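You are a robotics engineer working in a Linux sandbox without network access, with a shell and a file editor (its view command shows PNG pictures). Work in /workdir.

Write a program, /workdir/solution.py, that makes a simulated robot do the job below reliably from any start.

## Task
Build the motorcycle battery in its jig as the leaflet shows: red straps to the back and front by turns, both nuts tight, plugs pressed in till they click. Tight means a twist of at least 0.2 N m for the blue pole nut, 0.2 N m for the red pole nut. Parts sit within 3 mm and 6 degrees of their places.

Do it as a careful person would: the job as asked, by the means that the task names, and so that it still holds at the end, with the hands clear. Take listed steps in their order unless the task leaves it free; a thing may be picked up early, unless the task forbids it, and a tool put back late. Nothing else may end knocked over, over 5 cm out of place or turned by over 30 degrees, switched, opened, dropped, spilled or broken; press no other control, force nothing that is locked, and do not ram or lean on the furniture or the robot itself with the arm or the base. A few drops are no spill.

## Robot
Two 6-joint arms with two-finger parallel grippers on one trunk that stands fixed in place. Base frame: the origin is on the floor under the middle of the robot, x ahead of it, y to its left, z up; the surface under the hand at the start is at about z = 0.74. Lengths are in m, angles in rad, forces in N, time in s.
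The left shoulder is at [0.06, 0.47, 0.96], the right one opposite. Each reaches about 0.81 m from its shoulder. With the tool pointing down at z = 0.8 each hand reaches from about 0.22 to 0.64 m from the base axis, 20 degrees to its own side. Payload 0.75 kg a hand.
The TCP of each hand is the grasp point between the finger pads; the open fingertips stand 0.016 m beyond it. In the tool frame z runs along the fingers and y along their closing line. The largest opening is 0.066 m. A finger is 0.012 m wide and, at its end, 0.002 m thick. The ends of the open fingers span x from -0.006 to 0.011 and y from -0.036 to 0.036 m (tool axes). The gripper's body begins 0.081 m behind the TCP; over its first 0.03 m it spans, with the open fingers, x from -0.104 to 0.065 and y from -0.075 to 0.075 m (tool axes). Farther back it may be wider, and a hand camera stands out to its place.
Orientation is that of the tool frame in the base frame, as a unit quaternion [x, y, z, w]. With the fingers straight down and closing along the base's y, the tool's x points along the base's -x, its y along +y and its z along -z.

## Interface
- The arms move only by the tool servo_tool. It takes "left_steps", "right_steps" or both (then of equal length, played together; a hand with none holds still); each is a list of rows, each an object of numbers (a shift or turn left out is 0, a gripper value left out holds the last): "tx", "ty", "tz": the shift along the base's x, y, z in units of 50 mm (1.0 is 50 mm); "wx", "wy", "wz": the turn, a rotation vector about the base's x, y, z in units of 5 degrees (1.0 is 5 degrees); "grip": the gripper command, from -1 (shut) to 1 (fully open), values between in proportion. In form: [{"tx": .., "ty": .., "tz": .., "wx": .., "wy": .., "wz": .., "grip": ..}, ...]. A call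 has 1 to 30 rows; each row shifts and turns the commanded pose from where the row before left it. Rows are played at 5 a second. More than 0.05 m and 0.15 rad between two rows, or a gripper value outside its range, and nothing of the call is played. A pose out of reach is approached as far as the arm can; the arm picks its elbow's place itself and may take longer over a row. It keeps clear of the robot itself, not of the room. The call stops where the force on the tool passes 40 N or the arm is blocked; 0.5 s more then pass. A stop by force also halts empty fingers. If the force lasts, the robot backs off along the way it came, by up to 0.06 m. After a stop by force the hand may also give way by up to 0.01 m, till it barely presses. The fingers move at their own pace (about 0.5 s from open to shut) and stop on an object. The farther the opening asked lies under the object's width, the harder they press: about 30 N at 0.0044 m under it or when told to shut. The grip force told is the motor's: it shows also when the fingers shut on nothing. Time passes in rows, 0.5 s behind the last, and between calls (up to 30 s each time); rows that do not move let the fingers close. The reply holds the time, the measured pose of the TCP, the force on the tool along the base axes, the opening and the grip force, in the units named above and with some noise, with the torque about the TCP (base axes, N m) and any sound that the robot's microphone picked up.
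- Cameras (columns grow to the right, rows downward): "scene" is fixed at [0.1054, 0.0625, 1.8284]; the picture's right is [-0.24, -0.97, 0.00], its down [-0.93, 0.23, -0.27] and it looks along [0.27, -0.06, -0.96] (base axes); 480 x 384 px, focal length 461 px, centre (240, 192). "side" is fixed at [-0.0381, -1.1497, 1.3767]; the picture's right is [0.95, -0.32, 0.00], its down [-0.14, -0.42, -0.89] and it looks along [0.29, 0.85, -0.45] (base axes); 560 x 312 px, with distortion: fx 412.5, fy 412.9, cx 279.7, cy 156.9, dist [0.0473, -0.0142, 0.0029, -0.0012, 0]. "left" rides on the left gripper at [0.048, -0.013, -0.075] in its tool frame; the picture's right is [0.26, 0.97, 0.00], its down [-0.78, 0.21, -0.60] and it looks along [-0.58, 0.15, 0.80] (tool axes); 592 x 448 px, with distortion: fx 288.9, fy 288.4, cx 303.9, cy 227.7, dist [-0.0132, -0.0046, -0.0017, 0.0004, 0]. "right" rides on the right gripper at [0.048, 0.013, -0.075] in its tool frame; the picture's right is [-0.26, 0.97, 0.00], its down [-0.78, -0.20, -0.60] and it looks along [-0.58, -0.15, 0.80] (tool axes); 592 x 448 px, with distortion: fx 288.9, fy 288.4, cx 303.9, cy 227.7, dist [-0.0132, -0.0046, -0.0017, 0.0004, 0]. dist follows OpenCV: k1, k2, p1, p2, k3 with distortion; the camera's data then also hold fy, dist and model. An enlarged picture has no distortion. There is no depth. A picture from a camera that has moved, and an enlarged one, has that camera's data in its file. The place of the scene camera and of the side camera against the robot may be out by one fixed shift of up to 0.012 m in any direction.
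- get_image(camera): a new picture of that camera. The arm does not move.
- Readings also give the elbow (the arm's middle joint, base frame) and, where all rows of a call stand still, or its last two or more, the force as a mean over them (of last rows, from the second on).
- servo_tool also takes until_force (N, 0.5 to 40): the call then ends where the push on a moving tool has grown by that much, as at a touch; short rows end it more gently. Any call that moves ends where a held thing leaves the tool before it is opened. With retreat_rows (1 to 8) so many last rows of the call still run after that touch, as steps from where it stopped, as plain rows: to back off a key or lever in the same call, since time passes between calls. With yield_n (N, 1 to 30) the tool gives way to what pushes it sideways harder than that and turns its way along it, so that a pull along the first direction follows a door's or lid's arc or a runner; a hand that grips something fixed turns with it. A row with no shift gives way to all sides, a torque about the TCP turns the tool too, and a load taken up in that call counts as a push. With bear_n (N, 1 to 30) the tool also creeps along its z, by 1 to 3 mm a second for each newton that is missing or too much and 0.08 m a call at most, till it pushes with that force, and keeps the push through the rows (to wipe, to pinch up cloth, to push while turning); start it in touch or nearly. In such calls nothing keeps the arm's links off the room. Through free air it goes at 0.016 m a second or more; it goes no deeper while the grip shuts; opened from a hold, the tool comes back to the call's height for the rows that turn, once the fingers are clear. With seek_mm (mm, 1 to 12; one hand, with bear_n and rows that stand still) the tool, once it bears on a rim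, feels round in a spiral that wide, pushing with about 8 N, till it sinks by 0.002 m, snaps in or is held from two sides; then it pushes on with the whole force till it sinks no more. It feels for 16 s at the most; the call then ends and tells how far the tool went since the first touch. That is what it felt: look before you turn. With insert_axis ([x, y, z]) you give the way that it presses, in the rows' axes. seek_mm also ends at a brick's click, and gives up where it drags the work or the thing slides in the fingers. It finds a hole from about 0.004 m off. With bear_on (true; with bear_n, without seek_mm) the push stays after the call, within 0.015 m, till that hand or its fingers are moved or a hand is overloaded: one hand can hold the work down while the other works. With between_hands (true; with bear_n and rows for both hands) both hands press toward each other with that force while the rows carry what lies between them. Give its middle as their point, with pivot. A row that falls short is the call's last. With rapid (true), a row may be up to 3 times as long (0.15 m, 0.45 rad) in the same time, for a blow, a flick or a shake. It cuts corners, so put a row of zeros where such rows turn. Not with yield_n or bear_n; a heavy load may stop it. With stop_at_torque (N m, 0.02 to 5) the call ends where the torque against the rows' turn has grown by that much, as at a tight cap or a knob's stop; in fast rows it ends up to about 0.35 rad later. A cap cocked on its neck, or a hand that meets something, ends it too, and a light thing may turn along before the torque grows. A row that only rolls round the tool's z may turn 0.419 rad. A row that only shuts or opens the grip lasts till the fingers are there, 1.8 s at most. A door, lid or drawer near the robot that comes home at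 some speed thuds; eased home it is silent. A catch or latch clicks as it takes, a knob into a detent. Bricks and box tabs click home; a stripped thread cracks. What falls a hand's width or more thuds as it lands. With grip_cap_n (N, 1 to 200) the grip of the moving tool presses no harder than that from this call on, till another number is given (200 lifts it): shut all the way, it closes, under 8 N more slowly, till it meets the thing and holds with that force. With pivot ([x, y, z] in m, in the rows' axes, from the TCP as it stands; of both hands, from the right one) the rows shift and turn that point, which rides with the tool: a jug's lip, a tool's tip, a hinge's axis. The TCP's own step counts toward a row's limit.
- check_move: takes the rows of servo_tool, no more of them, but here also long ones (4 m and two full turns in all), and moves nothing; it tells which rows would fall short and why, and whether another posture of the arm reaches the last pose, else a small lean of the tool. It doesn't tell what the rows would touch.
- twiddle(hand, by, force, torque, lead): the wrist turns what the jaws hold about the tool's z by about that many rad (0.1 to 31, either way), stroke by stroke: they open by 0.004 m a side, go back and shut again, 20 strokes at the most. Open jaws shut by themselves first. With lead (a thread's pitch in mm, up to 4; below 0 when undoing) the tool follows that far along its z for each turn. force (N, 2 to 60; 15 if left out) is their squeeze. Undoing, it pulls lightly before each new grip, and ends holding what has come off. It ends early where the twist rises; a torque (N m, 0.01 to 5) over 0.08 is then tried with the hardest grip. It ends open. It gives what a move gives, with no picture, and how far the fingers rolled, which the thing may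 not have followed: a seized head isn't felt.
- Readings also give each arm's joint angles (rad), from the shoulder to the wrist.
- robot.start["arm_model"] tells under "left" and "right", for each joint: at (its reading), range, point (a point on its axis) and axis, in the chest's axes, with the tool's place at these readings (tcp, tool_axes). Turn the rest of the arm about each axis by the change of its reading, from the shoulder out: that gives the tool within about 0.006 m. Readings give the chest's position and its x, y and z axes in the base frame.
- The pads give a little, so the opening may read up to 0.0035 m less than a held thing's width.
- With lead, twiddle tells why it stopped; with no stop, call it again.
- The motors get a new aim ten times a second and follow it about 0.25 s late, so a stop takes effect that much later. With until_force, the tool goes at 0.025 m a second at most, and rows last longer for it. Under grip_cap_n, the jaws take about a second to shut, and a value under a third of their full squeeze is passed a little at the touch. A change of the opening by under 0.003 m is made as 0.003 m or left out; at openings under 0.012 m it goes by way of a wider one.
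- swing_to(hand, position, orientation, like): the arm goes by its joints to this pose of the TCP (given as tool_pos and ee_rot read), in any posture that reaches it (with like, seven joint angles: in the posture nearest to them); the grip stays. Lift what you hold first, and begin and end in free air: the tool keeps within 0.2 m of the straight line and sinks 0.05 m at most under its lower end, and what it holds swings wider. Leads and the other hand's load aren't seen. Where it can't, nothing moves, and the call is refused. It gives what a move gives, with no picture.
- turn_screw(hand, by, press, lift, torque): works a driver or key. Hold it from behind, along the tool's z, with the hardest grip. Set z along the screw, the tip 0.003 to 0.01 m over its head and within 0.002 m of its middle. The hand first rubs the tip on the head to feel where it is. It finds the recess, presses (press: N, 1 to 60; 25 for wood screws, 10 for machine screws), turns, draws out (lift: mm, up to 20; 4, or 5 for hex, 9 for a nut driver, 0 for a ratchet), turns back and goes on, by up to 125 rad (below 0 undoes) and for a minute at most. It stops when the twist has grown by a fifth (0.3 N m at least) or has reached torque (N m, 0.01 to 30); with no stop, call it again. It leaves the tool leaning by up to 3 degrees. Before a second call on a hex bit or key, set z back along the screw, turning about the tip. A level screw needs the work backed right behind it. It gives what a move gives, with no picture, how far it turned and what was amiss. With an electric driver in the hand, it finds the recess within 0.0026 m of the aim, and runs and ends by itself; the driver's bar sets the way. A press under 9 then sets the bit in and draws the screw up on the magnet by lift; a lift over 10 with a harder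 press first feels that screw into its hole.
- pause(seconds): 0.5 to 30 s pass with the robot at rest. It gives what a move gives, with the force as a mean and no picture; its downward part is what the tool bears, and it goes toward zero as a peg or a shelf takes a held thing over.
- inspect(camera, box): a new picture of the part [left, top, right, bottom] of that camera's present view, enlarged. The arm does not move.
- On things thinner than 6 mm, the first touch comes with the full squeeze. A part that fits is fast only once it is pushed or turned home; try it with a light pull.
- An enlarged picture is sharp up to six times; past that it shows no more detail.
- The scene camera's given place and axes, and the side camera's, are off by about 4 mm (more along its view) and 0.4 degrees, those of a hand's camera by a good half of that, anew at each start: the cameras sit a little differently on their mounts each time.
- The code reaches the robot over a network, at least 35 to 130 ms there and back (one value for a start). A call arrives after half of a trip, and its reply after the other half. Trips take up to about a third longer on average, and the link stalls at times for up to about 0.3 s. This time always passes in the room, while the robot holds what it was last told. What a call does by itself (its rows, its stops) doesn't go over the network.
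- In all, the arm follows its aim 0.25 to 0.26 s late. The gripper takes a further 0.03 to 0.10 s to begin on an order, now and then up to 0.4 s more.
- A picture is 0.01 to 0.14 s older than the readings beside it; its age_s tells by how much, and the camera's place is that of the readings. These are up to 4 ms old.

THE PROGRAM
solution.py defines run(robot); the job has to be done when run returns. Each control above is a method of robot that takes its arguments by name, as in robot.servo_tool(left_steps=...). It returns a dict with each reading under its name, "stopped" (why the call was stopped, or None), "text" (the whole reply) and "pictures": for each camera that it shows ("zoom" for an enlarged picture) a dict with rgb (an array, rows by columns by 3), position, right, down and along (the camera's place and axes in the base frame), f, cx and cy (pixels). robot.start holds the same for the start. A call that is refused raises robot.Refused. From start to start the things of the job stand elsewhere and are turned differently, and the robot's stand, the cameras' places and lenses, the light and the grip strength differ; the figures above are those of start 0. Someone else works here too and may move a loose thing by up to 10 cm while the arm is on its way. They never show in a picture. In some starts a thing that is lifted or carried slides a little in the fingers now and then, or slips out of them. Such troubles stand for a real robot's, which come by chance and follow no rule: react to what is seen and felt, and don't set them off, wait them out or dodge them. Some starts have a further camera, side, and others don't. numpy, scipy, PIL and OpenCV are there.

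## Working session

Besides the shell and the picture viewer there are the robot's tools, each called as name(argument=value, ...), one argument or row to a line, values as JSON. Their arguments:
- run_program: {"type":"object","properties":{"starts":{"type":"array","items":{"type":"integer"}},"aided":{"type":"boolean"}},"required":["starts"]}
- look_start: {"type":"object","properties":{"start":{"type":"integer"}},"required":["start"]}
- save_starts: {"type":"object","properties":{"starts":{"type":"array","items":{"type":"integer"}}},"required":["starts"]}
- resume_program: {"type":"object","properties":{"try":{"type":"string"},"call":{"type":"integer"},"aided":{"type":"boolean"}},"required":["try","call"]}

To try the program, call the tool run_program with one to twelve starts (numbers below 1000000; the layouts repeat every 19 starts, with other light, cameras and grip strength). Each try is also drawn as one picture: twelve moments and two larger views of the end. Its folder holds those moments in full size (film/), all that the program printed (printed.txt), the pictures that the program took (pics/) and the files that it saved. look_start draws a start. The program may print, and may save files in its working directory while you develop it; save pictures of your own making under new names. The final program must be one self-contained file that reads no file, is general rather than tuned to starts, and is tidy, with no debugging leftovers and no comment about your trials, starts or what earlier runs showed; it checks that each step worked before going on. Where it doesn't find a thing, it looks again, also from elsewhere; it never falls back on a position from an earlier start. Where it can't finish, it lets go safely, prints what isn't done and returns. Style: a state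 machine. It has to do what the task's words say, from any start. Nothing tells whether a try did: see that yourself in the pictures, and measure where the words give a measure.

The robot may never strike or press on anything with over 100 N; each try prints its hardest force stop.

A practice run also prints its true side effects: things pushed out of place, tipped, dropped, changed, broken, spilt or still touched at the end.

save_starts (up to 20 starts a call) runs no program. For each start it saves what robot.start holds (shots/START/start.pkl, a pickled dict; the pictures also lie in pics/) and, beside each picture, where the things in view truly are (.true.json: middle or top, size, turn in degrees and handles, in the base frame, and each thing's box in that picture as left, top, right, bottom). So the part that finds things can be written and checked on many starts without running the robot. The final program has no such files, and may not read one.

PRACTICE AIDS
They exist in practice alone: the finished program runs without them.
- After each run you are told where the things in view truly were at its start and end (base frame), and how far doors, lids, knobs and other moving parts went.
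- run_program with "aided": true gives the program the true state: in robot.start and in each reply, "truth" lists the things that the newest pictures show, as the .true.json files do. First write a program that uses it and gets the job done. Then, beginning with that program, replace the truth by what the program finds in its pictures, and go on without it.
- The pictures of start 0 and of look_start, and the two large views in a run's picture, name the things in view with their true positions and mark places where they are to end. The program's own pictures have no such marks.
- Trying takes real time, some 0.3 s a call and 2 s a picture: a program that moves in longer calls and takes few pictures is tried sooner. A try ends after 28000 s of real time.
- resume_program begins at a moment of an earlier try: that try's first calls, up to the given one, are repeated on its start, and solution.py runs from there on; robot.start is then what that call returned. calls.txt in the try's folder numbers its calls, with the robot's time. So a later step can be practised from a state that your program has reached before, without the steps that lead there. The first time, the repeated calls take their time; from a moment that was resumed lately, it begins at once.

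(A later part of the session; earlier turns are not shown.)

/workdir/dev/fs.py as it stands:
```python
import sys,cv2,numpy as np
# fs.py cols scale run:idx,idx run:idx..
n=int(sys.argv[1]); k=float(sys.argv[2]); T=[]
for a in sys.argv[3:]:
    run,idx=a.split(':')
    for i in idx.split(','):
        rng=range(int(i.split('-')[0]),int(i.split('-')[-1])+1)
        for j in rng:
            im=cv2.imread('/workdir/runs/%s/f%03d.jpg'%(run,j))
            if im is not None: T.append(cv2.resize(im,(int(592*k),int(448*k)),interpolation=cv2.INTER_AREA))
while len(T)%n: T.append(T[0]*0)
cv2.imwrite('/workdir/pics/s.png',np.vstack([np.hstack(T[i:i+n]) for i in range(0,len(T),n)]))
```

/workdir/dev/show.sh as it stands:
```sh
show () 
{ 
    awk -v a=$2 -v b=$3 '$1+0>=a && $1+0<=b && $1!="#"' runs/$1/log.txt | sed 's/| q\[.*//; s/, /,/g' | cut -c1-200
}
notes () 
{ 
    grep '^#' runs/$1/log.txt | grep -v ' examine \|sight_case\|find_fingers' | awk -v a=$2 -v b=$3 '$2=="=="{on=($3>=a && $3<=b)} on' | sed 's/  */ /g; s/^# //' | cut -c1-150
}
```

run_program(
  starts=[76,85,86,87,88,89,91,92],
  aided=true,
)

```text
start 76: the program ran to its end; ended at 1609 s after 833 calls; force stops 0; side effects: none; picture: runs/040_start76/film.png
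truly, at the start (base frame, m): minus end group middle [0.39, 0.302, 0.816], turned -90.0 degrees; small plate group middle [0.39, 0.41, 0.8], turned -90.0 degrees; small plate group middle [0.39, 0.23, 0.8], turned -90.0 degrees; small plate group middle [0.39, 0.338, 0.8], turned -90.0 degrees; small plate group middle [0.39, 0.266, 0.8], turned -90.0 degrees; plus end group middle [0.39, 0.374, 0.816], turned 90.0 degrees; small battery cover middle [0.424, -0.155, 0.758], turned -174.0 degrees; post seal middle [0.257, 0.112, 0.744], turned -129.0 degrees; terminal bush middle [0.246, -0.205, 0.744], turned 84.0 degrees; post seal middle [0.337, -0.44, 0.744], turned 69.0 degrees; terminal bush middle [0.519, 0.029, 0.744], turned -179.0 degrees; blue pole nut middle [0.377, -0.248, 0.747], turned 30.0 degrees; red pole nut middle [0.305, -0.234, 0.747], turned -73.0 degrees; filler plug middle [0.294, -0.313, 0.759], turned -90.0 degrees; filler plug middle [0.33, -0.313, 0.759], turned -90.0 degrees; filler plug middle [0.366, -0.313, 0.759], turned -90.0 degrees
truly, at the end (base frame, m): minus end group middle [0.411, 0.097, 0.823], turned -91.0 degrees; small plate group middle [0.41, 0.029, 0.806], turned 90.0 degrees; small plate group middle [0.41, 0.052, 0.806], turned -89.0 degrees; small plate group middle [0.411, 0.074, 0.806], turned 90.0 degrees; small plate group middle [0.411, 0.005, 0.806], turned -90.0 degrees; plus end group middle [0.41, -0.017, 0.823], turned 90.0 degrees; small battery cover middle [0.411, 0.04, 0.86], turned -90.0 degrees; post seal middle [0.392, 0.098, 0.87], turned 23.0 degrees; terminal bush middle [0.392, 0.098, 0.878], turned -26.0 degrees; post seal middle [0.391, -0.017, 0.87], turned -40.0 degrees; terminal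 bush middle [0.391, -0.017, 0.878], turned -104.0 degrees; blue pole nut middle [0.392, 0.098, 0.89], turned 155.0 degrees; red pole nut middle [0.391, -0.017, 0.89], turned -52.0 degrees; filler plug middle [0.432, 0.074, 0.879], turned 75.0 degrees; filler plug middle [0.432, 0.005, 0.879], turned 30.0 degrees; filler plug middle [0.432, -0.018, 0.879], turned 30.0 degrees
The battery is built.
{'FIND_FIXTURES': 1, 'CALIBRATE': 1, 'SURVEY': 4, 'CHOOSE': 23, 'PICK': 22, 'FIT': 22, 'CHECK': 19, 'LOST': 3, 'TIGHTEN': 2, 'FINISH': 1} 1092 s

start 85: the program ran to its end; ended at 1834 s after 901 calls; force stops 0; side effects: none; picture: runs/040_start85/film.png
truly, at the start (base frame, m): minus end group middle [0.44, 0.352, 0.816], turned -90.0 degrees; small plate group middle [0.44, 0.46, 0.8], turned -90.0 degrees; small plate group middle [0.44, 0.28, 0.8], turned -90.0 degrees; small plate group middle [0.44, 0.388, 0.8], turned -90.0 degrees; small plate group middle [0.44, 0.316, 0.8], turned -90.0 degrees; plus end group middle [0.44, 0.424, 0.816], turned 90.0 degrees; small battery cover middle [0.514, -0.106, 0.758], turned -109.0 degrees; post seal middle [0.591, -0.248, 0.744], turned -89.0 degrees; terminal bush middle [0.514, -0.231, 0.744], turned -51.0 degrees; post seal middle [0.347, -0.113, 0.744], turned 18.0 degrees; terminal bush middle [0.416, -0.363, 0.744], turned 158.0 degrees; blue pole nut middle [0.312, -0.166, 0.747], turned -100.0 degrees; red pole nut middle [0.417, -0.154, 0.747], turned -63.0 degrees; filler plug middle [0.344, -0.263, 0.759], turned -90.0 degrees; filler plug middle [0.38, -0.263, 0.759], turned -90.0 degrees; filler plug middle [0.416, -0.263, 0.759], turned -90.0 degrees
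truly, at the end (base frame, m): minus end group middle [0.459, 0.148, 0.823], turned -90.0 degrees; small plate group middle [0.46, 0.078, 0.806], turned 90.0 degrees; small plate group middle [0.461, 0.102, 0.806], turned -90.0 degrees; small plate group middle [0.46, 0.125, 0.806], turned 90.0 degrees; small plate group middle [0.461, 0.055, 0.806], turned -90.0 degrees; plus end group middle [0.461, 0.033, 0.823], turned 91.0 degrees; small battery cover middle [0.46, 0.091, 0.86], turned -89.0 degrees; post seal middle [0.442, 0.033, 0.87], turned -40.0 degrees; terminal bush middle [0.44, 0.148, 0.878], turned -46.0 degrees; post seal middle [0.44, 0.148, 0.87], turned 85.0 degrees; terminal bush middle [0.442, 0.033, 0.878], turned -115.0 degrees; blue pole nut middle [0.44, 0.148, 0.89], turned 162.0 degrees; red pole nut middle [0.442, 0.032, 0.89], turned -118.0 degrees; filler plug middle [0.482, 0.056, 0.879], turned 44.0 degrees; filler plug middle [0.481, 0.125, 0.879], turned 12.0 degrees; filler plug middle [0.482, 0.033, 0.879], turned -91.0 degrees
The battery is built.
{'FIND_FIXTURES': 1, 'CALIBRATE': 1, 'SURVEY': 4, 'CHOOSE': 26, 'PICK': 25, 'FIT': 21, 'CHECK': 19, 'LOST': 3, 'SET_DOWN': 3, 'TIGHTEN': 2, 'FINISH': 1} 1352 s

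start 86: the program ran to its end; ended at 1620 s after 810 calls; force stops 0; side effects: none; picture: runs/040_start86/film.png
truly, at the start (base frame, m): minus end group middle [0.39, 0.402, 0.816], turned -90.0 degrees; small plate group middle [0.39, 0.51, 0.8], turned -90.0 degrees; small plate group middle [0.39, 0.33, 0.8], turned -90.0 degrees; small plate group middle [0.39, 0.438, 0.8], turned -90.0 degrees; small plate group middle [0.39, 0.366, 0.8], turned -90.0 degrees; plus end group middle [0.39, 0.474, 0.816], turned 90.0 degrees; small battery cover middle [0.585, -0.268, 0.758], turned -49.0 degrees; post seal middle [0.248, 0.259, 0.744], turned -14.0 degrees; terminal bush middle [0.229, -0.215, 0.744], turned -43.0 degrees; post seal middle [0.503, 0.247, 0.744], turned 99.0 degrees; terminal bush middle [0.28, -0.048, 0.744], turned 108.0 degrees; blue pole nut middle [0.238, -0.064, 0.747], turned -82.0 degrees; red pole nut middle [0.471, -0.053, 0.747], turned 66.0 degrees; filler plug middle [0.294, -0.213, 0.759], turned -90.0 degrees; filler plug middle [0.33, -0.213, 0.759], turned -90.0 degrees; filler plug middle [0.366, -0.213, 0.759], turned -90.0 degrees
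truly, at the end (base frame, m): minus end group middle [0.411, 0.198, 0.823], turned -90.0 degrees; small plate group middle [0.411, 0.129, 0.806], turned 90.0 degrees; small plate group middle [0.41, 0.153, 0.806], turned -90.0 degrees; small plate group middle [0.41, 0.176, 0.806], turned 90.0 degrees; small plate group middle [0.41, 0.105, 0.806], turned -90.0 degrees; plus end group middle [0.411, 0.083, 0.823], turned 89.0 degrees; small battery cover middle [0.411, 0.141, 0.86], turned -90.0 degrees; post seal middle [0.391, 0.083, 0.87], turned -180.0 degrees; terminal bush middle [0.391, 0.083, 0.878], turned -148.0 degrees; post seal middle [0.392, 0.198, 0.87], turned 111.0 degrees; terminal bush middle [0.392, 0.198, 0.878], turned -52.0 degrees; blue pole nut middle [0.392, 0.198, 0.89], turned 163.0 degrees; red pole nut middle [0.392, 0.083, 0.89], turned 100.0 degrees; filler plug middle [0.432, 0.13, 0.879], turned -134.0 degrees; filler plug middle [0.432, 0.107, 0.879], turned -133.0 degrees; filler plug middle [0.432, 0.084, 0.879], turned -134.0 degrees
The battery is built.
{'FIND_FIXTURES': 1, 'CALIBRATE': 1, 'SURVEY': 2, 'CHOOSE': 24, 'PICK': 23, 'FIT': 19, 'CHECK': 19, 'SET_DOWN': 3, 'TIGHTEN': 2, 'FINISH': 1} 1078 s

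start 87: the program ran to its end; ended at 1977 s after 819 calls; force stops 0; side effects: none; picture: runs/040_start87/film.png
truly, at the start (base frame, m): minus end group middle [0.44, 0.302, 0.816], turned -90.0 degrees; small plate group middle [0.44, 0.41, 0.8], turned -90.0 degrees; small plate group middle [0.44, 0.23, 0.8], turned -90.0 degrees; small plate group middle [0.44, 0.338, 0.8], turned -90.0 degrees; small plate group middle [0.44, 0.266, 0.8], turned -90.0 degrees; plus end group middle [0.44, 0.374, 0.816], turned 90.0 degrees; small battery cover middle [0.535, -0.168, 0.758], turned 126.0 degrees; post seal middle [0.31, 0.068, 0.744], turned 66.0 degrees; terminal bush middle [0.65, -0.306, 0.744], turned 167.0 degrees; post seal middle [0.325, 0.209, 0.744], turned 101.0 degrees; terminal bush middle [0.552, 0.003, 0.744], turned 147.0 degrees; blue pole nut middle [0.383, -0.186, 0.747], turned -55.0 degrees; red pole nut middle [0.353, -0.109, 0.747], turned -103.0 degrees; filler plug middle [0.344, -0.313, 0.759], turned -90.0 degrees; filler plug middle [0.38, -0.313, 0.759], turned -90.0 degrees; filler plug middle [0.416, -0.313, 0.759], turned -90.0 degrees
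truly, at the end (base frame, m): minus end group middle [0.459, 0.098, 0.822], turned -90.0 degrees; small plate group middle [0.46, 0.029, 0.806], turned 90.0 degrees; small plate group middle [0.46, 0.052, 0.806], turned -90.0 degrees; small plate group middle [0.461, 0.075, 0.806], turned 90.0 degrees; small plate group middle [0.459, 0.006, 0.806], turned -89.0 degrees; plus end group middle [0.46, -0.017, 0.822], turned 90.0 degrees; small battery cover middle [0.46, 0.041, 0.86], turned -90.0 degrees; post seal middle [0.439, 0.098, 0.87], turned 126.0 degrees; terminal bush middle [0.439, 0.098, 0.878], turned -112.0 degrees; post seal middle [0.441, -0.017, 0.87], turned 37.0 degrees; terminal bush middle [0.441, -0.017, 0.878], turned 158.0 degrees; blue pole nut middle [0.198, -0.016, 0.053], turned 108.0 degrees; red pole nut middle [0.353, -0.109, 0.747], turned -103.0 degrees; filler plug middle [0.344, -0.313, 0.759], turned -90.0 degrees; filler plug middle [0.38, -0.313, 0.759], turned -90.0 degrees; filler plug middle [0.416, -0.313, 0.759], turned -90.0 degrees
Not done: blue nut on the minus post, red nut on the plus post, plug in cell 6, plug in cell 5, plug in cell 4, plug in cell 3, plug in cell 2, plug in cell 1
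{'FIND_FIXTURES': 1, 'CALIBRATE': 1, 'SURVEY': 11, 'CHOOSE': 22, 'PICK': 18, 'FIT': 12, 'CHECK': 11, 'LOST': 1, 'PUSH': 1, 'FINISH': 1} 2184 s

start 88: the program ran to its end; ended at 1474 s after 818 calls; force stops 0; side effects: none; picture: runs/040_start88/film.png
truly, at the start (base frame, m): minus end group middle [0.44, 0.302, 0.816], turned -90.0 degrees; small plate group middle [0.44, 0.41, 0.8], turned -90.0 degrees; small plate group middle [0.44, 0.23, 0.8], turned -90.0 degrees; small plate group middle [0.44, 0.338, 0.8], turned -90.0 degrees; small plate group middle [0.44, 0.266, 0.8], turned -90.0 degrees; plus end group middle [0.44, 0.374, 0.816], turned 90.0 degrees; small battery cover middle [0.651, -0.31, 0.758], turned 147.0 degrees; post seal middle [0.592, -0.03, 0.744], turned -65.0 degrees; terminal bush middle [0.319, -0.124, 0.744], turned 161.0 degrees; post seal middle [0.591, 0.085, 0.744], turned 121.0 degrees; terminal bush middle [0.329, 0.123, 0.744], turned 123.0 degrees; blue pole nut middle [0.441, -0.157, 0.747], turned -88.0 degrees; red pole nut middle [0.375, -0.134, 0.747], turned -51.0 degrees; filler plug middle [0.344, -0.313, 0.759], turned -90.0 degrees; filler plug middle [0.38, -0.313, 0.759], turned -90.0 degrees; filler plug middle [0.416, -0.313, 0.759], turned -90.0 degrees
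truly, at the end (base frame, m): minus end group middle [0.461, 0.098, 0.823], turned -90.0 degrees; small plate group middle [0.46, 0.029, 0.806], turned 90.0 degrees; small plate group middle [0.46, 0.052, 0.806], turned -90.0 degrees; small plate group middle [0.461, 0.075, 0.806], turned 90.0 degrees; small plate group middle [0.46, 0.007, 0.806], turned -90.0 degrees; plus end group middle [0.461, -0.017, 0.823], turned 89.0 degrees; small battery cover middle [0.461, 0.041, 0.86], turned -90.0 degrees; post seal middle [0.442, -0.016, 0.87], turned -148.0 degrees; terminal bush middle [0.442, -0.016, 0.878], turned -121.0 degrees; post seal middle [0.442, 0.098, 0.87], turned -153.0 degrees; terminal bush middle [0.442, 0.098, 0.878], turned 148.0 degrees; blue pole nut middle [0.442, 0.098, 0.89], turned -38.0 degrees; red pole nut middle [0.442, -0.016, 0.89], turned -37.0 degrees; filler plug middle [0.482, 0.029, 0.879], turned 30.0 degrees; filler plug middle [0.482, 0.006, 0.879], turned 31.0 degrees; filler plug middle [0.482, -0.017, 0.879], turned -15.0 degrees
The battery is built.
{'FIND_FIXTURES': 1, 'CALIBRATE': 1, 'SURVEY': 1, 'CHOOSE': 20, 'PICK': 19, 'FIT': 19, 'CHECK': 19, 'TIGHTEN': 2, 'FINISH': 1} 1026 s

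start 89: the program ran to its end; ended at 1571 s after 881 calls; force stops 0; side effects: none; picture: runs/040_start89/film.png
truly, at the start (base frame, m): minus end group middle [0.44, 0.302, 0.816], turned -90.0 degrees; small plate group middle [0.44, 0.41, 0.8], turned -90.0 degrees; small plate group middle [0.44, 0.23, 0.8], turned -90.0 degrees; small plate group middle [0.44, 0.338, 0.8], turned -90.0 degrees; small plate group middle [0.44, 0.266, 0.8], turned -90.0 degrees; plus end group middle [0.44, 0.374, 0.816], turned 90.0 degrees; small battery cover middle [0.523, -0.19, 0.758], turned 12.0 degrees; post seal middle [0.333, 0.102, 0.744], turned 25.0 degrees; terminal bush middle [0.552, -0.078, 0.744], turned 162.0 degrees; post seal middle [0.628, -0.092, 0.744], turned 17.0 degrees; terminal bush middle [0.362, 0.026, 0.744], turned -92.0 degrees; blue pole nut middle [0.345, -0.244, 0.747], turned -94.0 degrees; red pole nut middle [0.519, -0.281, 0.747], turned 78.0 degrees; filler plug middle [0.344, -0.313, 0.759], turned -90.0 degrees; filler plug middle [0.38, -0.313, 0.759], turned -90.0 degrees; filler plug middle [0.416, -0.313, 0.759], turned -90.0 degrees
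truly, at the end (base frame, m): minus end group middle [0.46, 0.098, 0.823], turned -91.0 degrees; small plate group middle [0.459, 0.029, 0.806], turned 91.0 degrees; small plate group middle [0.46, 0.051, 0.806], turned -90.0 degrees; small plate group middle [0.461, 0.074, 0.806], turned 90.0 degrees; small plate group middle [0.459, 0.005, 0.806], turned -90.0 degrees; plus end group middle [0.459, -0.018, 0.823], turned 89.0 degrees; small battery cover middle [0.46, 0.04, 0.86], turned -90.0 degrees; post seal middle [0.441, 0.098, 0.87], turned -24.0 degrees; terminal bush middle [0.44, -0.017, 0.878], turned 151.0 degrees; post seal middle [0.44, -0.017, 0.87], turned -1.0 degrees; terminal bush middle [0.441, 0.098, 0.878], turned -60.0 degrees; blue pole nut middle [0.441, 0.098, 0.89], turned -37.0 degrees; red pole nut middle [0.44, -0.017, 0.89], turned -11.0 degrees; filler plug middle [0.481, 0.029, 0.879], turned 59.0 degrees; filler plug middle [0.481, 0.006, 0.879], turned 29.0 degrees; filler plug middle [0.48, -0.017, 0.879], turned -16.0 degrees
The battery is built.
{'FIND_FIXTURES': 1, 'CALIBRATE': 1, 'SURVEY': 2, 'CHOOSE': 22, 'PICK': 21, 'FIT': 19, 'CHECK': 19, 'SET_DOWN': 1, 'TIGHTEN': 2, 'FINISH': 1} 1108 s

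start 91: the program ran to its end; ended at 1497 s after 784 calls; force stops 0; side effects: none; picture: runs/040_start91/film.png
truly, at the start (base frame, m): minus end group middle [0.39, 0.202, 0.816], turned -90.0 degrees; small plate group middle [0.39, 0.31, 0.8], turned -90.0 degrees; small plate group middle [0.39, 0.13, 0.8], turned -90.0 degrees; small plate group middle [0.39, 0.238, 0.8], turned -90.0 degrees; small plate group middle [0.39, 0.166, 0.8], turned -90.0 degrees; plus end group middle [0.39, 0.274, 0.816], turned 90.0 degrees; small battery cover middle [0.473, -0.251, 0.758], turned 52.0 degrees; post seal middle [0.227, -0.182, 0.744], turned 164.0 degrees; terminal bush middle [0.676, -0.345, 0.744], turned 126.0 degrees; post seal middle [0.611, -0.371, 0.744], turned 140.0 degrees; terminal bush middle [0.286, -0.198, 0.744], turned -169.0 degrees; blue pole nut middle [0.362, -0.22, 0.747], turned -62.0 degrees; red pole nut middle [0.297, -0.289, 0.747], turned -64.0 degrees; filler plug middle [0.294, -0.413, 0.759], turned -90.0 degrees; filler plug middle [0.33, -0.413, 0.759], turned -90.0 degrees; filler plug middle [0.366, -0.413, 0.759], turned -90.0 degrees
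truly, at the end (base frame, m): minus end group middle [0.41, -0.003, 0.823], turned -91.0 degrees; small plate group middle [0.409, -0.072, 0.806], turned 90.0 degrees; small plate group middle [0.411, -0.049, 0.806], turned -90.0 degrees; small plate group middle [0.411, -0.096, 0.806], turned -91.0 degrees; small plate group middle [0.411, -0.027, 0.806], turned 90.0 degrees; plus end group middle [0.409, -0.118, 0.823], turned 89.0 degrees; small battery cover middle [0.409, -0.061, 0.86], turned -91.0 degrees; post seal middle [0.392, -0.003, 0.87], turned 4.0 degrees; terminal bush middle [0.39, -0.118, 0.878], turned -91.0 degrees; post seal middle [0.39, -0.118, 0.87], turned -72.0 degrees; terminal bush middle [0.392, -0.003, 0.878], turned 96.0 degrees; blue pole nut middle [0.391, -0.003, 0.89], turned -169.0 degrees; red pole nut middle [0.39, -0.118, 0.89], turned 179.0 degrees; filler plug middle [0.431, -0.049, 0.879], turned 119.0 degrees; filler plug middle [0.431, -0.026, 0.879], turned 89.0 degrees; filler plug middle [0.431, -0.003, 0.879], turned 30.0 degrees
The battery is built.
{'FIND_FIXTURES': 1, 'CALIBRATE': 1, 'SURVEY': 1, 'CHOOSE': 21, 'PICK': 20, 'FIT': 19, 'CHECK': 19, 'SET_DOWN': 1, 'TIGHTEN': 2, 'FINISH': 1} 1000 s

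start 92: the program ran to its end; ended at 1749 s after 936 calls; force stops 0; side effects: none; picture: runs/040_start92/film.png
truly, at the start (base frame, m): minus end group middle [0.49, 0.302, 0.816], turned -90.0 degrees; small plate group middle [0.49, 0.41, 0.8], turned -90.0 degrees; small plate group middle [0.49, 0.23, 0.8], turned -90.0 degrees; small plate group middle [0.49, 0.338, 0.8], turned -90.0 degrees; small plate group middle [0.49, 0.266, 0.8], turned -90.0 degrees; plus end group middle [0.49, 0.374, 0.816], turned 90.0 degrees; small battery cover middle [0.621, -0.268, 0.758], turned -39.0 degrees; post seal middle [0.329, -0.329, 0.744], turned 55.0 degrees; terminal bush middle [0.316, -0.223, 0.744], turned 68.0 degrees; post seal middle [0.626, -0.423, 0.744], turned 2.0 degrees; terminal bush middle [0.627, -0.054, 0.744], turned -59.0 degrees; blue pole nut middle [0.463, -0.185, 0.747], turned -40.0 degrees; red pole nut middle [0.536, -0.143, 0.747], turned -82.0 degrees; filler plug middle [0.394, -0.313, 0.759], turned -90.0 degrees; filler plug middle [0.43, -0.313, 0.759], turned -90.0 degrees; filler plug middle [0.358, -0.224, 0.749], turned 12.0 degrees
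truly, at the end (base frame, m): minus end group middle [0.511, 0.098, 0.823], turned -91.0 degrees; small plate group middle [0.51, 0.029, 0.806], turned 90.0 degrees; small plate group middle [0.511, 0.052, 0.806], turned -90.0 degrees; small plate group middle [0.511, 0.005, 0.806], turned -90.0 degrees; small plate group middle [0.51, 0.075, 0.806], turned 90.0 degrees; plus end group middle [0.511, -0.017, 0.823], turned 89.0 degrees; small battery cover middle [0.511, 0.04, 0.86], turned -90.0 degrees; post seal middle [0.493, 0.098, 0.87], turned 155.0 degrees; terminal bush middle [0.492, 0.098, 0.878], turned -161.0 degrees; post seal middle [0.491, -0.017, 0.87], turned 88.0 degrees; terminal bush middle [0.492, -0.017, 0.878], turned -51.0 degrees; blue pole nut middle [0.492, 0.098, 0.89], turned 44.0 degrees; red pole nut middle [0.492, -0.017, 0.89], turned -58.0 degrees; filler plug middle [0.532, 0.005, 0.879], turned -105.0 degrees; filler plug middle [0.532, -0.018, 0.879], turned -152.0 degrees; filler plug middle [0.532, 0.097, 0.879], turned 85.0 degrees
The battery is built.
{'FIND_FIXTURES': 1, 'CALIBRATE': 1, 'SURVEY': 4, 'CHOOSE': 26, 'PICK': 25, 'FIT': 19, 'CHECK': 19, 'LOST': 2, 'SET_DOWN': 3, 'TIGHTEN': 2, 'FINISH': 1} 1265 s
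```

```bash
cd /workdir; python3 dev/sum.py 040; source dev/show.sh; notes 040_start87 380 640 | grep -A60 "CHOOSE blue nut" | head -90
```

```text
040_start76
  197 plate group in cell 4: > slip (-103,-20,54 t0) >230:0
  675 plug in cell 4: > slip (-92,-204,9 t90) >698:0 slip (-91,-208,9 t90) >719:0
040_start85
  193 plate group in cell 4: > slip (-19,367,60 t0) >231:0 slip (-160,-57,9 t90) >249:90
  714 plug in cell 5: > slip (-95,-180,9 t90) >736:0
040_start86
  378 bush on the plus post: > gone >386:0
040_start87
  309 seal on the plus post: > gone >321:0
  390 blue nut on the minus post: > slip (-261,-54,-687 t0) >442:94r PUSH NOWAY >604:54 gone >669:114r gone >710:93 gone NOWAY >757:123r gone >807:114r gone
040_start88
040_start89
  280 seal on the minus post: > gone >294:0
040_start91
040_start92
  246 plus end group in cell 6: > slip (-93,332,69 t0) >263:0r >280:0 slip (-137,-35,69 t0) >309:0
  885 plug in cell 1: > gone >891:89r >909:90
== 390 CHOOSE blue nut on the minus post 478s cpu 53 222MB
move right lean 35 cost 2.6 True tilt 0 [ 0.3823 -0.1869 0.7408] [0.4397 0.096 0.8819]
== 390 PICK blue nut on the minus post 480s cpu 55 222MB
113 pick blue nut 0.94 66 [ 0.3 -0.1 -0.7 -0.2 0. 0. ] true [0.383, -0.186, 0.747] tilt 0 off [-0. -1. 1.]
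114 pick blue nut 0.94 66 [ 0.3 -0.3 -0.9 -0.4 0. 0. ] true [0.383, -0.186, 0.747] tilt 0 off [-0. -1. 0.]
reach_down True [ 0.2 0. -1.7]
== 401 FIT blue nut on the minus post 489s cpu 55 222MB
raised Lost()
== 402 LOST blue nut on the minus post 491s cpu 55 222MB
SETBACK the part slipped from the fingers
lost f115 [-0.261 -0.054 -0.687] tilt 0
== 405 SURVEY blue nut on the minus post 493s cpu 55 222MB
missing {}
== 442 CHOOSE blue nut on the minus post 612s cpu 117 224MB
move left lean 0 cost 21.5 False tilt 94 [0.5065 0.0143 0.875 ] [ 0.4935 -0.0082 0.875 ]
== 442 PUSH blue nut on the minus post 659s cpu 164 224MB
reach_down True [ 0.5 -0.8 1.2]
SETBACK the part had to be pushed from where it lay
== 454 SURVEY blue nut on the minus post 681s cpu 164 224MB
missing {}
== 501 CHOOSE blue nut on the minus post 853s cpu 256 224MB
SETBACK no way to move the part
== 501 SURVEY blue nut on the minus post 929s cpu 330 224MB
missing {}
== 604 CHOOSE blue nut on the minus post 1319s cpu 543 239MB
move left lean 25 cost 1.2 True tilt 54 [0.481 0.642 0.7476] [0.4397 0.096 0.8819]
== 604 PICK blue nut on the minus post 1321s cpu 544 239MB
248 pick blue nut 0.17 -12 [ 8.5 12.2 -0.1 -0. -0. 0.1] true [0.198, -0.016, 0.053] tilt 0 off [291. 676. 699.]
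249 pick blue nut 0.23 -6 [ 8.5 11.7 -0.9 -4.5 -0. 0.1] true [0.198, -0.016, 0.053] tilt 0 off [291. 676. 698.]
SETBACK the part is not where it was
== 608 SURVEY blue nut on the minus post 1327s cpu 544 239MB
missing {}
```

```bash
cd /workdir; source dev/show.sh; show 040_start87 398 406; grep -n "^402 " -A3 runs/040_start87/log.txt | cut -c1-400 | head -5; python3 dev/fs.py 3 0.8 040_start87:113-118; grep -c "examine" runs/040_start87/log.txt; grep "examine" runs/040_start87/log.txt | awk '$2>115' | sed 's/  */ /g' | cut -c1-130 | head -50
```

```text
398 718 r until_f=6 4x[-0.2,3.0,-12.3,0.2,-0.3,0.7] | [381.5,-184.6,760.0] F[-2.1,-2.1,0.9] T-0.01 o35.7 |  
399 721 r grip_ca=5 g-1.00 | [382.4,-183.3,758.9] F[-0.9,-1.1,3.7] T-0.01 o22.9 |  
400 722 r grip_ca=200 g-1.00 | [382.4,-183.2,758.9] F[-2.0,-2.6,2.9] T-0.05 o22.3 |  
401 723 r  4x[-0.6,0.3,33.3,0.6,-0.1,0.1] | [380.9,-184.4,782.7] F[1.3,2.9,-2.7] T0.03 o22.3 |  
402 728 r  28x[60.8,267.7,154.7,37.0,-8.9,131.4] | [379.2,32.0,877.2] F[-0.8,-1.1,-0.5] T0.02 o0.0 | heard: thud stopped in row 18: the held thing left the tool 
403 728 r  g-0.08 | [378.9,32.4,877.4] F[-0.4,-0.8,0.0] T0.03 o29.9 | heard: thud 
404 730 r  5x[-0.8,1.2,44.6,0.9,-0.3,0.3] | [379.3,32.2,906.1] F[1.2,1.2,-1.3] T-0.02 o29.9 |  
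528:402 728 r  28x[60.8, 267.7, 154.7, 37.0, -8.9, 131.4] | [379.2, 32.0, 877.2] F[-0.8, -1.1, -0.5] T0.02 o0.0 | heard: thud stopped in row 18: the held thing left the tool | q[1.019, 0.681, 0.0, 1.206, -0.059, 0.873, 0.531]
529-# raised Lost()
530-# == 402 LOST blue nut on the minus post 491s cpu 55 222MB
531-403 728 r  g-0.08 | [378.9, 32.4, 877.4] F[-0.4, -0.8, 0.0] T0.03 o29.9 | heard: thud | q[1.019, 0.681, 0.0, 1.204, -0.056, 0.873, 0.529]
410
# 116 examine blue nut 0.54 28 [-6.9 2.2 12.4 -0.8 -4.8 1.9] true [0.198, -0.016, 0.053] tilt 0 off [200. 7. 736.]
# 117 examine blue nut 0.50 24 [-1.8 -5.5 -0.1 -0. 0.2 0. ] true [0.198, -0.016, 0.053] tilt 0 off [218. 78. 822.]
# 118 examine blue nut 0.56 24 [ 0.6 5.5 -5.6 0.1 1.3 -0.1] true [0.198, -0.016, 0.053] tilt 0 off [220. 89. 817.]
# 119 examine blue nut 0.61 8 [ 0.5 -4.5 -1.6 -0.7 -0.7 -0.9] true [0.198, -0.016, 0.053] tilt 0 off [225. 106. 699.]
# 120 examine blue nut 0.54 4 [ 2. -3.4 -0. 0.3 -0.3 -0.9] true [0.198, -0.016, 0.053] tilt 0 off [223. 108. 698.]
# 121 examine blue nut 0.55 4 [ 2.5 -3.1 -0.7 -0.5 -1.2 -0.8] true [0.198, -0.016, 0.053] tilt 0 off [223. 108. 698.]
# 122 examine blue nut 0.55 32 [-4.1 -5. -2.1 -0.3 1.6 0.2] true [0.198, -0.016, 0.053] tilt 0 off [230. 80. 832.]
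# 123 examine blue nut 0.53 31 [-1.8 3.5 2.8 -0.1 0.6 0.6] true [0.198, -0.016, 0.053] tilt 0 off [263. 271. 836.]
# 124 examine blue nut 0.52 29 [-6.7 4.1 2.5 -5.9 -0.1 -0.1] true [0.198, -0.016, 0.053] tilt 0 off [257. 272. 837.]
# 125 examine blue nut 0.52 32 [ 0.4 -1. 2.8 0.5 -4.7 0.5] true [0.198, -0.016, 0.053] tilt 0 off [306. 132. 730.]
# 126 examine blue nut 0.50 29 [ 0.2 1. -0.6 -0. -0. -0.2] true [0.198, -0.016, 0.053] tilt 0 off [ 40. -557. 699.]
# 127 examine blue nut 0.51 30 [-1.1 -0.2 0. -0. -0. -0.2] true [0.198, -0.016, 0.053] tilt 0 off [ 38. -559. 699.]
# 128 examine blue nut 0.66 27 [-0.2 3. -0.2 0.3 -4.7 -4. ] true [0.198, -0.016, 0.053] tilt 0 off [301. 30. 821.]
# 129 examine blue nut 0.62 7 [-0.5 -0.2 0. -0. 0.1 0. ] true [0.198, -0.016, 0.053] tilt 0 off [221. 104. 699.]
# 130 examine blue nut 0.67 8 [-0.1 0.2 0.2 -0.8 1.2 0.5] true [0.198, -0.016, 0.053] tilt 0 off [221. 104. 699.]
# 131 examine blue nut 0.51 27 [-0.3 -3.4 3.5 -0.4 0.3 -0.4] true [0.198, -0.016, 0.053] tilt 0 off [ 246. -121. 824.]
# 132 examine blue nut 0.55 29 [ -0.6 -11.7 12.9 -3.1 1.1 -1.2] true [0.198, -0.016, 0.053] tilt 0 off [ 246. -132. 835.]
# 133 examine blue nut 0.58 33 [-1.2 -3.4 3.4 1.2 -0.1 0.1] true [0.198, -0.016, 0.053] tilt 0 off [ 252. -134. 837.]
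# 134 examine blue nut 0.57 36 [-2. -6.5 6.9 -1. -0.3 0.4] true [0.198, -0.016, 0.053] tilt 0 off [ 252. -136. 840.]
# 135 examine blue nut 0.66 8 [-1.1 -0.2 -0. -0.8 0.1 -2. ] true [0.198, -0.016, 0.053] tilt 0 off [300. 105. 703.]
# 136 examine blue nut 0.78 11 [-1.1 0.1 -0.5 -1.1 -2.8 -2.6] true [0.198, -0.016, 0.053] tilt 0 off [300. 105. 703.]
# 137 examine blue nut 0.60 8 [-1.4 -0. -0. 0.3 0.1 -0.3] true [0.198, -0.016, 0.053] tilt 0 off [298. 105. 700.]
# 138 examine blue nut 0.59 8 [-1.4 -0. -0.2 0.3 -0.4 -0.2] true [0.198, -0.016, 0.053] tilt 0 off [298. 105. 700.]
# 139 examine blue nut 0.55 4 [-1.3 -0.5 -0. -0. -0. -0. ] true [0.198, -0.016, 0.053] tilt 0 off [299. 105. 699.]
# 140 examine blue nut 0.57 7 [-1.2 -0.6 -0.3 0.2 -1.5 -0.6] true [0.198, -0.016, 0.053] tilt 0 off [299. 105. 698.]
# 141 examine blue nut 0.54 4 [-1.7 0.3 -0. -0. 0. 0. ] true [0.198, -0.016, 0.053] tilt 0 off [299. 108. 695.]
# 142 examine blue nut 0.55 4 [-1.8 -0.9 0.1 -1.2 1.4 -0. ] true [0.198, -0.016, 0.053] tilt 0 off [299. 107. 695.]
# 143 examine blue nut 0.51 8 [-1.2 -1.9 0.1 0. -0. -0.8] true [0.198, -0.016, 0.053] tilt 0 off [303. 104. 699.]
# 144 examine blue nut 0.78 9 [-1.2 -2.1 1.5 -0.3 4.6 2.2] true [0.198, -0.016, 0.053] tilt 0 off [303. 104. 700.]
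# 145 examine blue nut 0.56 25 [-1.3 0.5 -0.7 0.1 6.3 -0.3] true [0.198, -0.016, 0.053] tilt 0 off [295. 154. 809.]
# 146 examine blue nut 0.57 26 [-0.9 -4.9 3.4 -0. -2.8 0. ] true [0.198, -0.016, 0.053] tilt 0 off [210. 107. 706.]
# 147 examine blue nut 0.51 19 [-1. -3.4 0. 0. -0.4 0. ] true [0.198, -0.016, 0.053] tilt 0 off [232. 168. 825.]
# 148 examine blue nut 0.54 22 [-0.7 -2.7 1.3 0. -1. 0. ] true [0.198, -0.016, 0.053] tilt 0 off [233. 168. 827.]
# 149 examine blue nut 0.54 31 [ 1.6 -5.6 -12.6 0.5 0.1 0.2] true [0.198, -0.016, 0.053] tilt 0 off [258. 173. 806.]
# 150 examine blue nut 0.51 28 [ 4.3 -3.6 -9.6 0.5 -0.8 -1.9] true [0.198, -0.016, 0.053] tilt 0 off [262. 176. 813.]
# 151 examine blue nut 0.56 36 [ 2.6 -5.4 -13.7 1.6 -1.9 -4.9] true [0.198, -0.016, 0.053] tilt 0 off [260. 173. 805.]
# 152 examine blue nut 0.51 29 [ 0.1 1.5 -0.9 0. 0. 0.1] true [0.198, -0.016, 0.053] tilt 0 off [ 41. -494. 698.]
# 153 examine blue nut 0.52 31 [ 0.2 2.1 0.4 -1. -2.2 -0.5] true [0.198, -0.016, 0.053] tilt 0 off [ 37. -503. 701.]
# 154 examine blue nut 0.53 30 [-2.3 -1.8 -2.1 0.9 -2. -2.7] true [0.198, -0.016, 0.053] tilt 0 off [ 579. -551. 693.]
# 155 examine blue nut 0.58 39 [-0.4 5.1 5.8 0. -0.9 -1.8] true [0.198, -0.016, 0.053] tilt 0 off [303. 129. 731.]
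# 156 examine blue nut 0.57 36 [-0.6 1.4 0.2 -0. -0.2 -3.5] true [0.198, -0.016, 0.053] tilt 0 off [303. 127. 730.]
# 157 examine blue nut 0.61 43 [-0.4 2.2 3.4 0.1 -1.5 -2.6] true [0.198, -0.016, 0.053] tilt 0 off [303. 128. 733.]
# 158 examine blue nut 0.59 42 [-2.9 0.2 -0. -0.2 -0.1 -0.1] true [0.198, -0.016, 0.053] tilt 0 off [274. 152. 727.]
# 159 examine blue nut 0.60 43 [-2.8 0.1 -0.1 -0.2 -0.1 -0.1] true [0.198, -0.016, 0.053] tilt 0 off [274. 152. 727.]
# 160 examine blue nut 0.54 35 [-0.8 0.2 -0.1 0.4 0.4 0.5] true [0.198, -0.016, 0.053] tilt 0 off [275. 152. 726.]
# 161 examine blue nut 0.56 38 [-0.8 0.6 0.3 0.8 0.4 0.5] true [0.198, -0.016, 0.053] tilt 0 off [275. 152. 726.]
# 162 examine blue nut 0.57 40 [-0.8 0.3 -0. -0. -0.3 -0.4] true [0.198, -0.016, 0.053] tilt 0 off [275. 151. 725.]
# 163 examine blue nut 0.58 40 [-0.8 0.4 0.2 -0. -0.3 -0.4] true [0.198, -0.016, 0.053] tilt 0 off [275. 151. 725.]
# 164 examine blue nut 0.78 16 [-0.1 -0.8 0. 1.7 -0.1 -4.1] true [0.198, -0.016, 0.053] tilt 0 off [221. 111. 699.]
# 165 examine blue nut 0.79 16 [-0.2 -0.9 0.3 1.7 -0.4 -4.2] true [0.198, -0.016, 0.053] tilt 0 off [221. 111. 700.]
```

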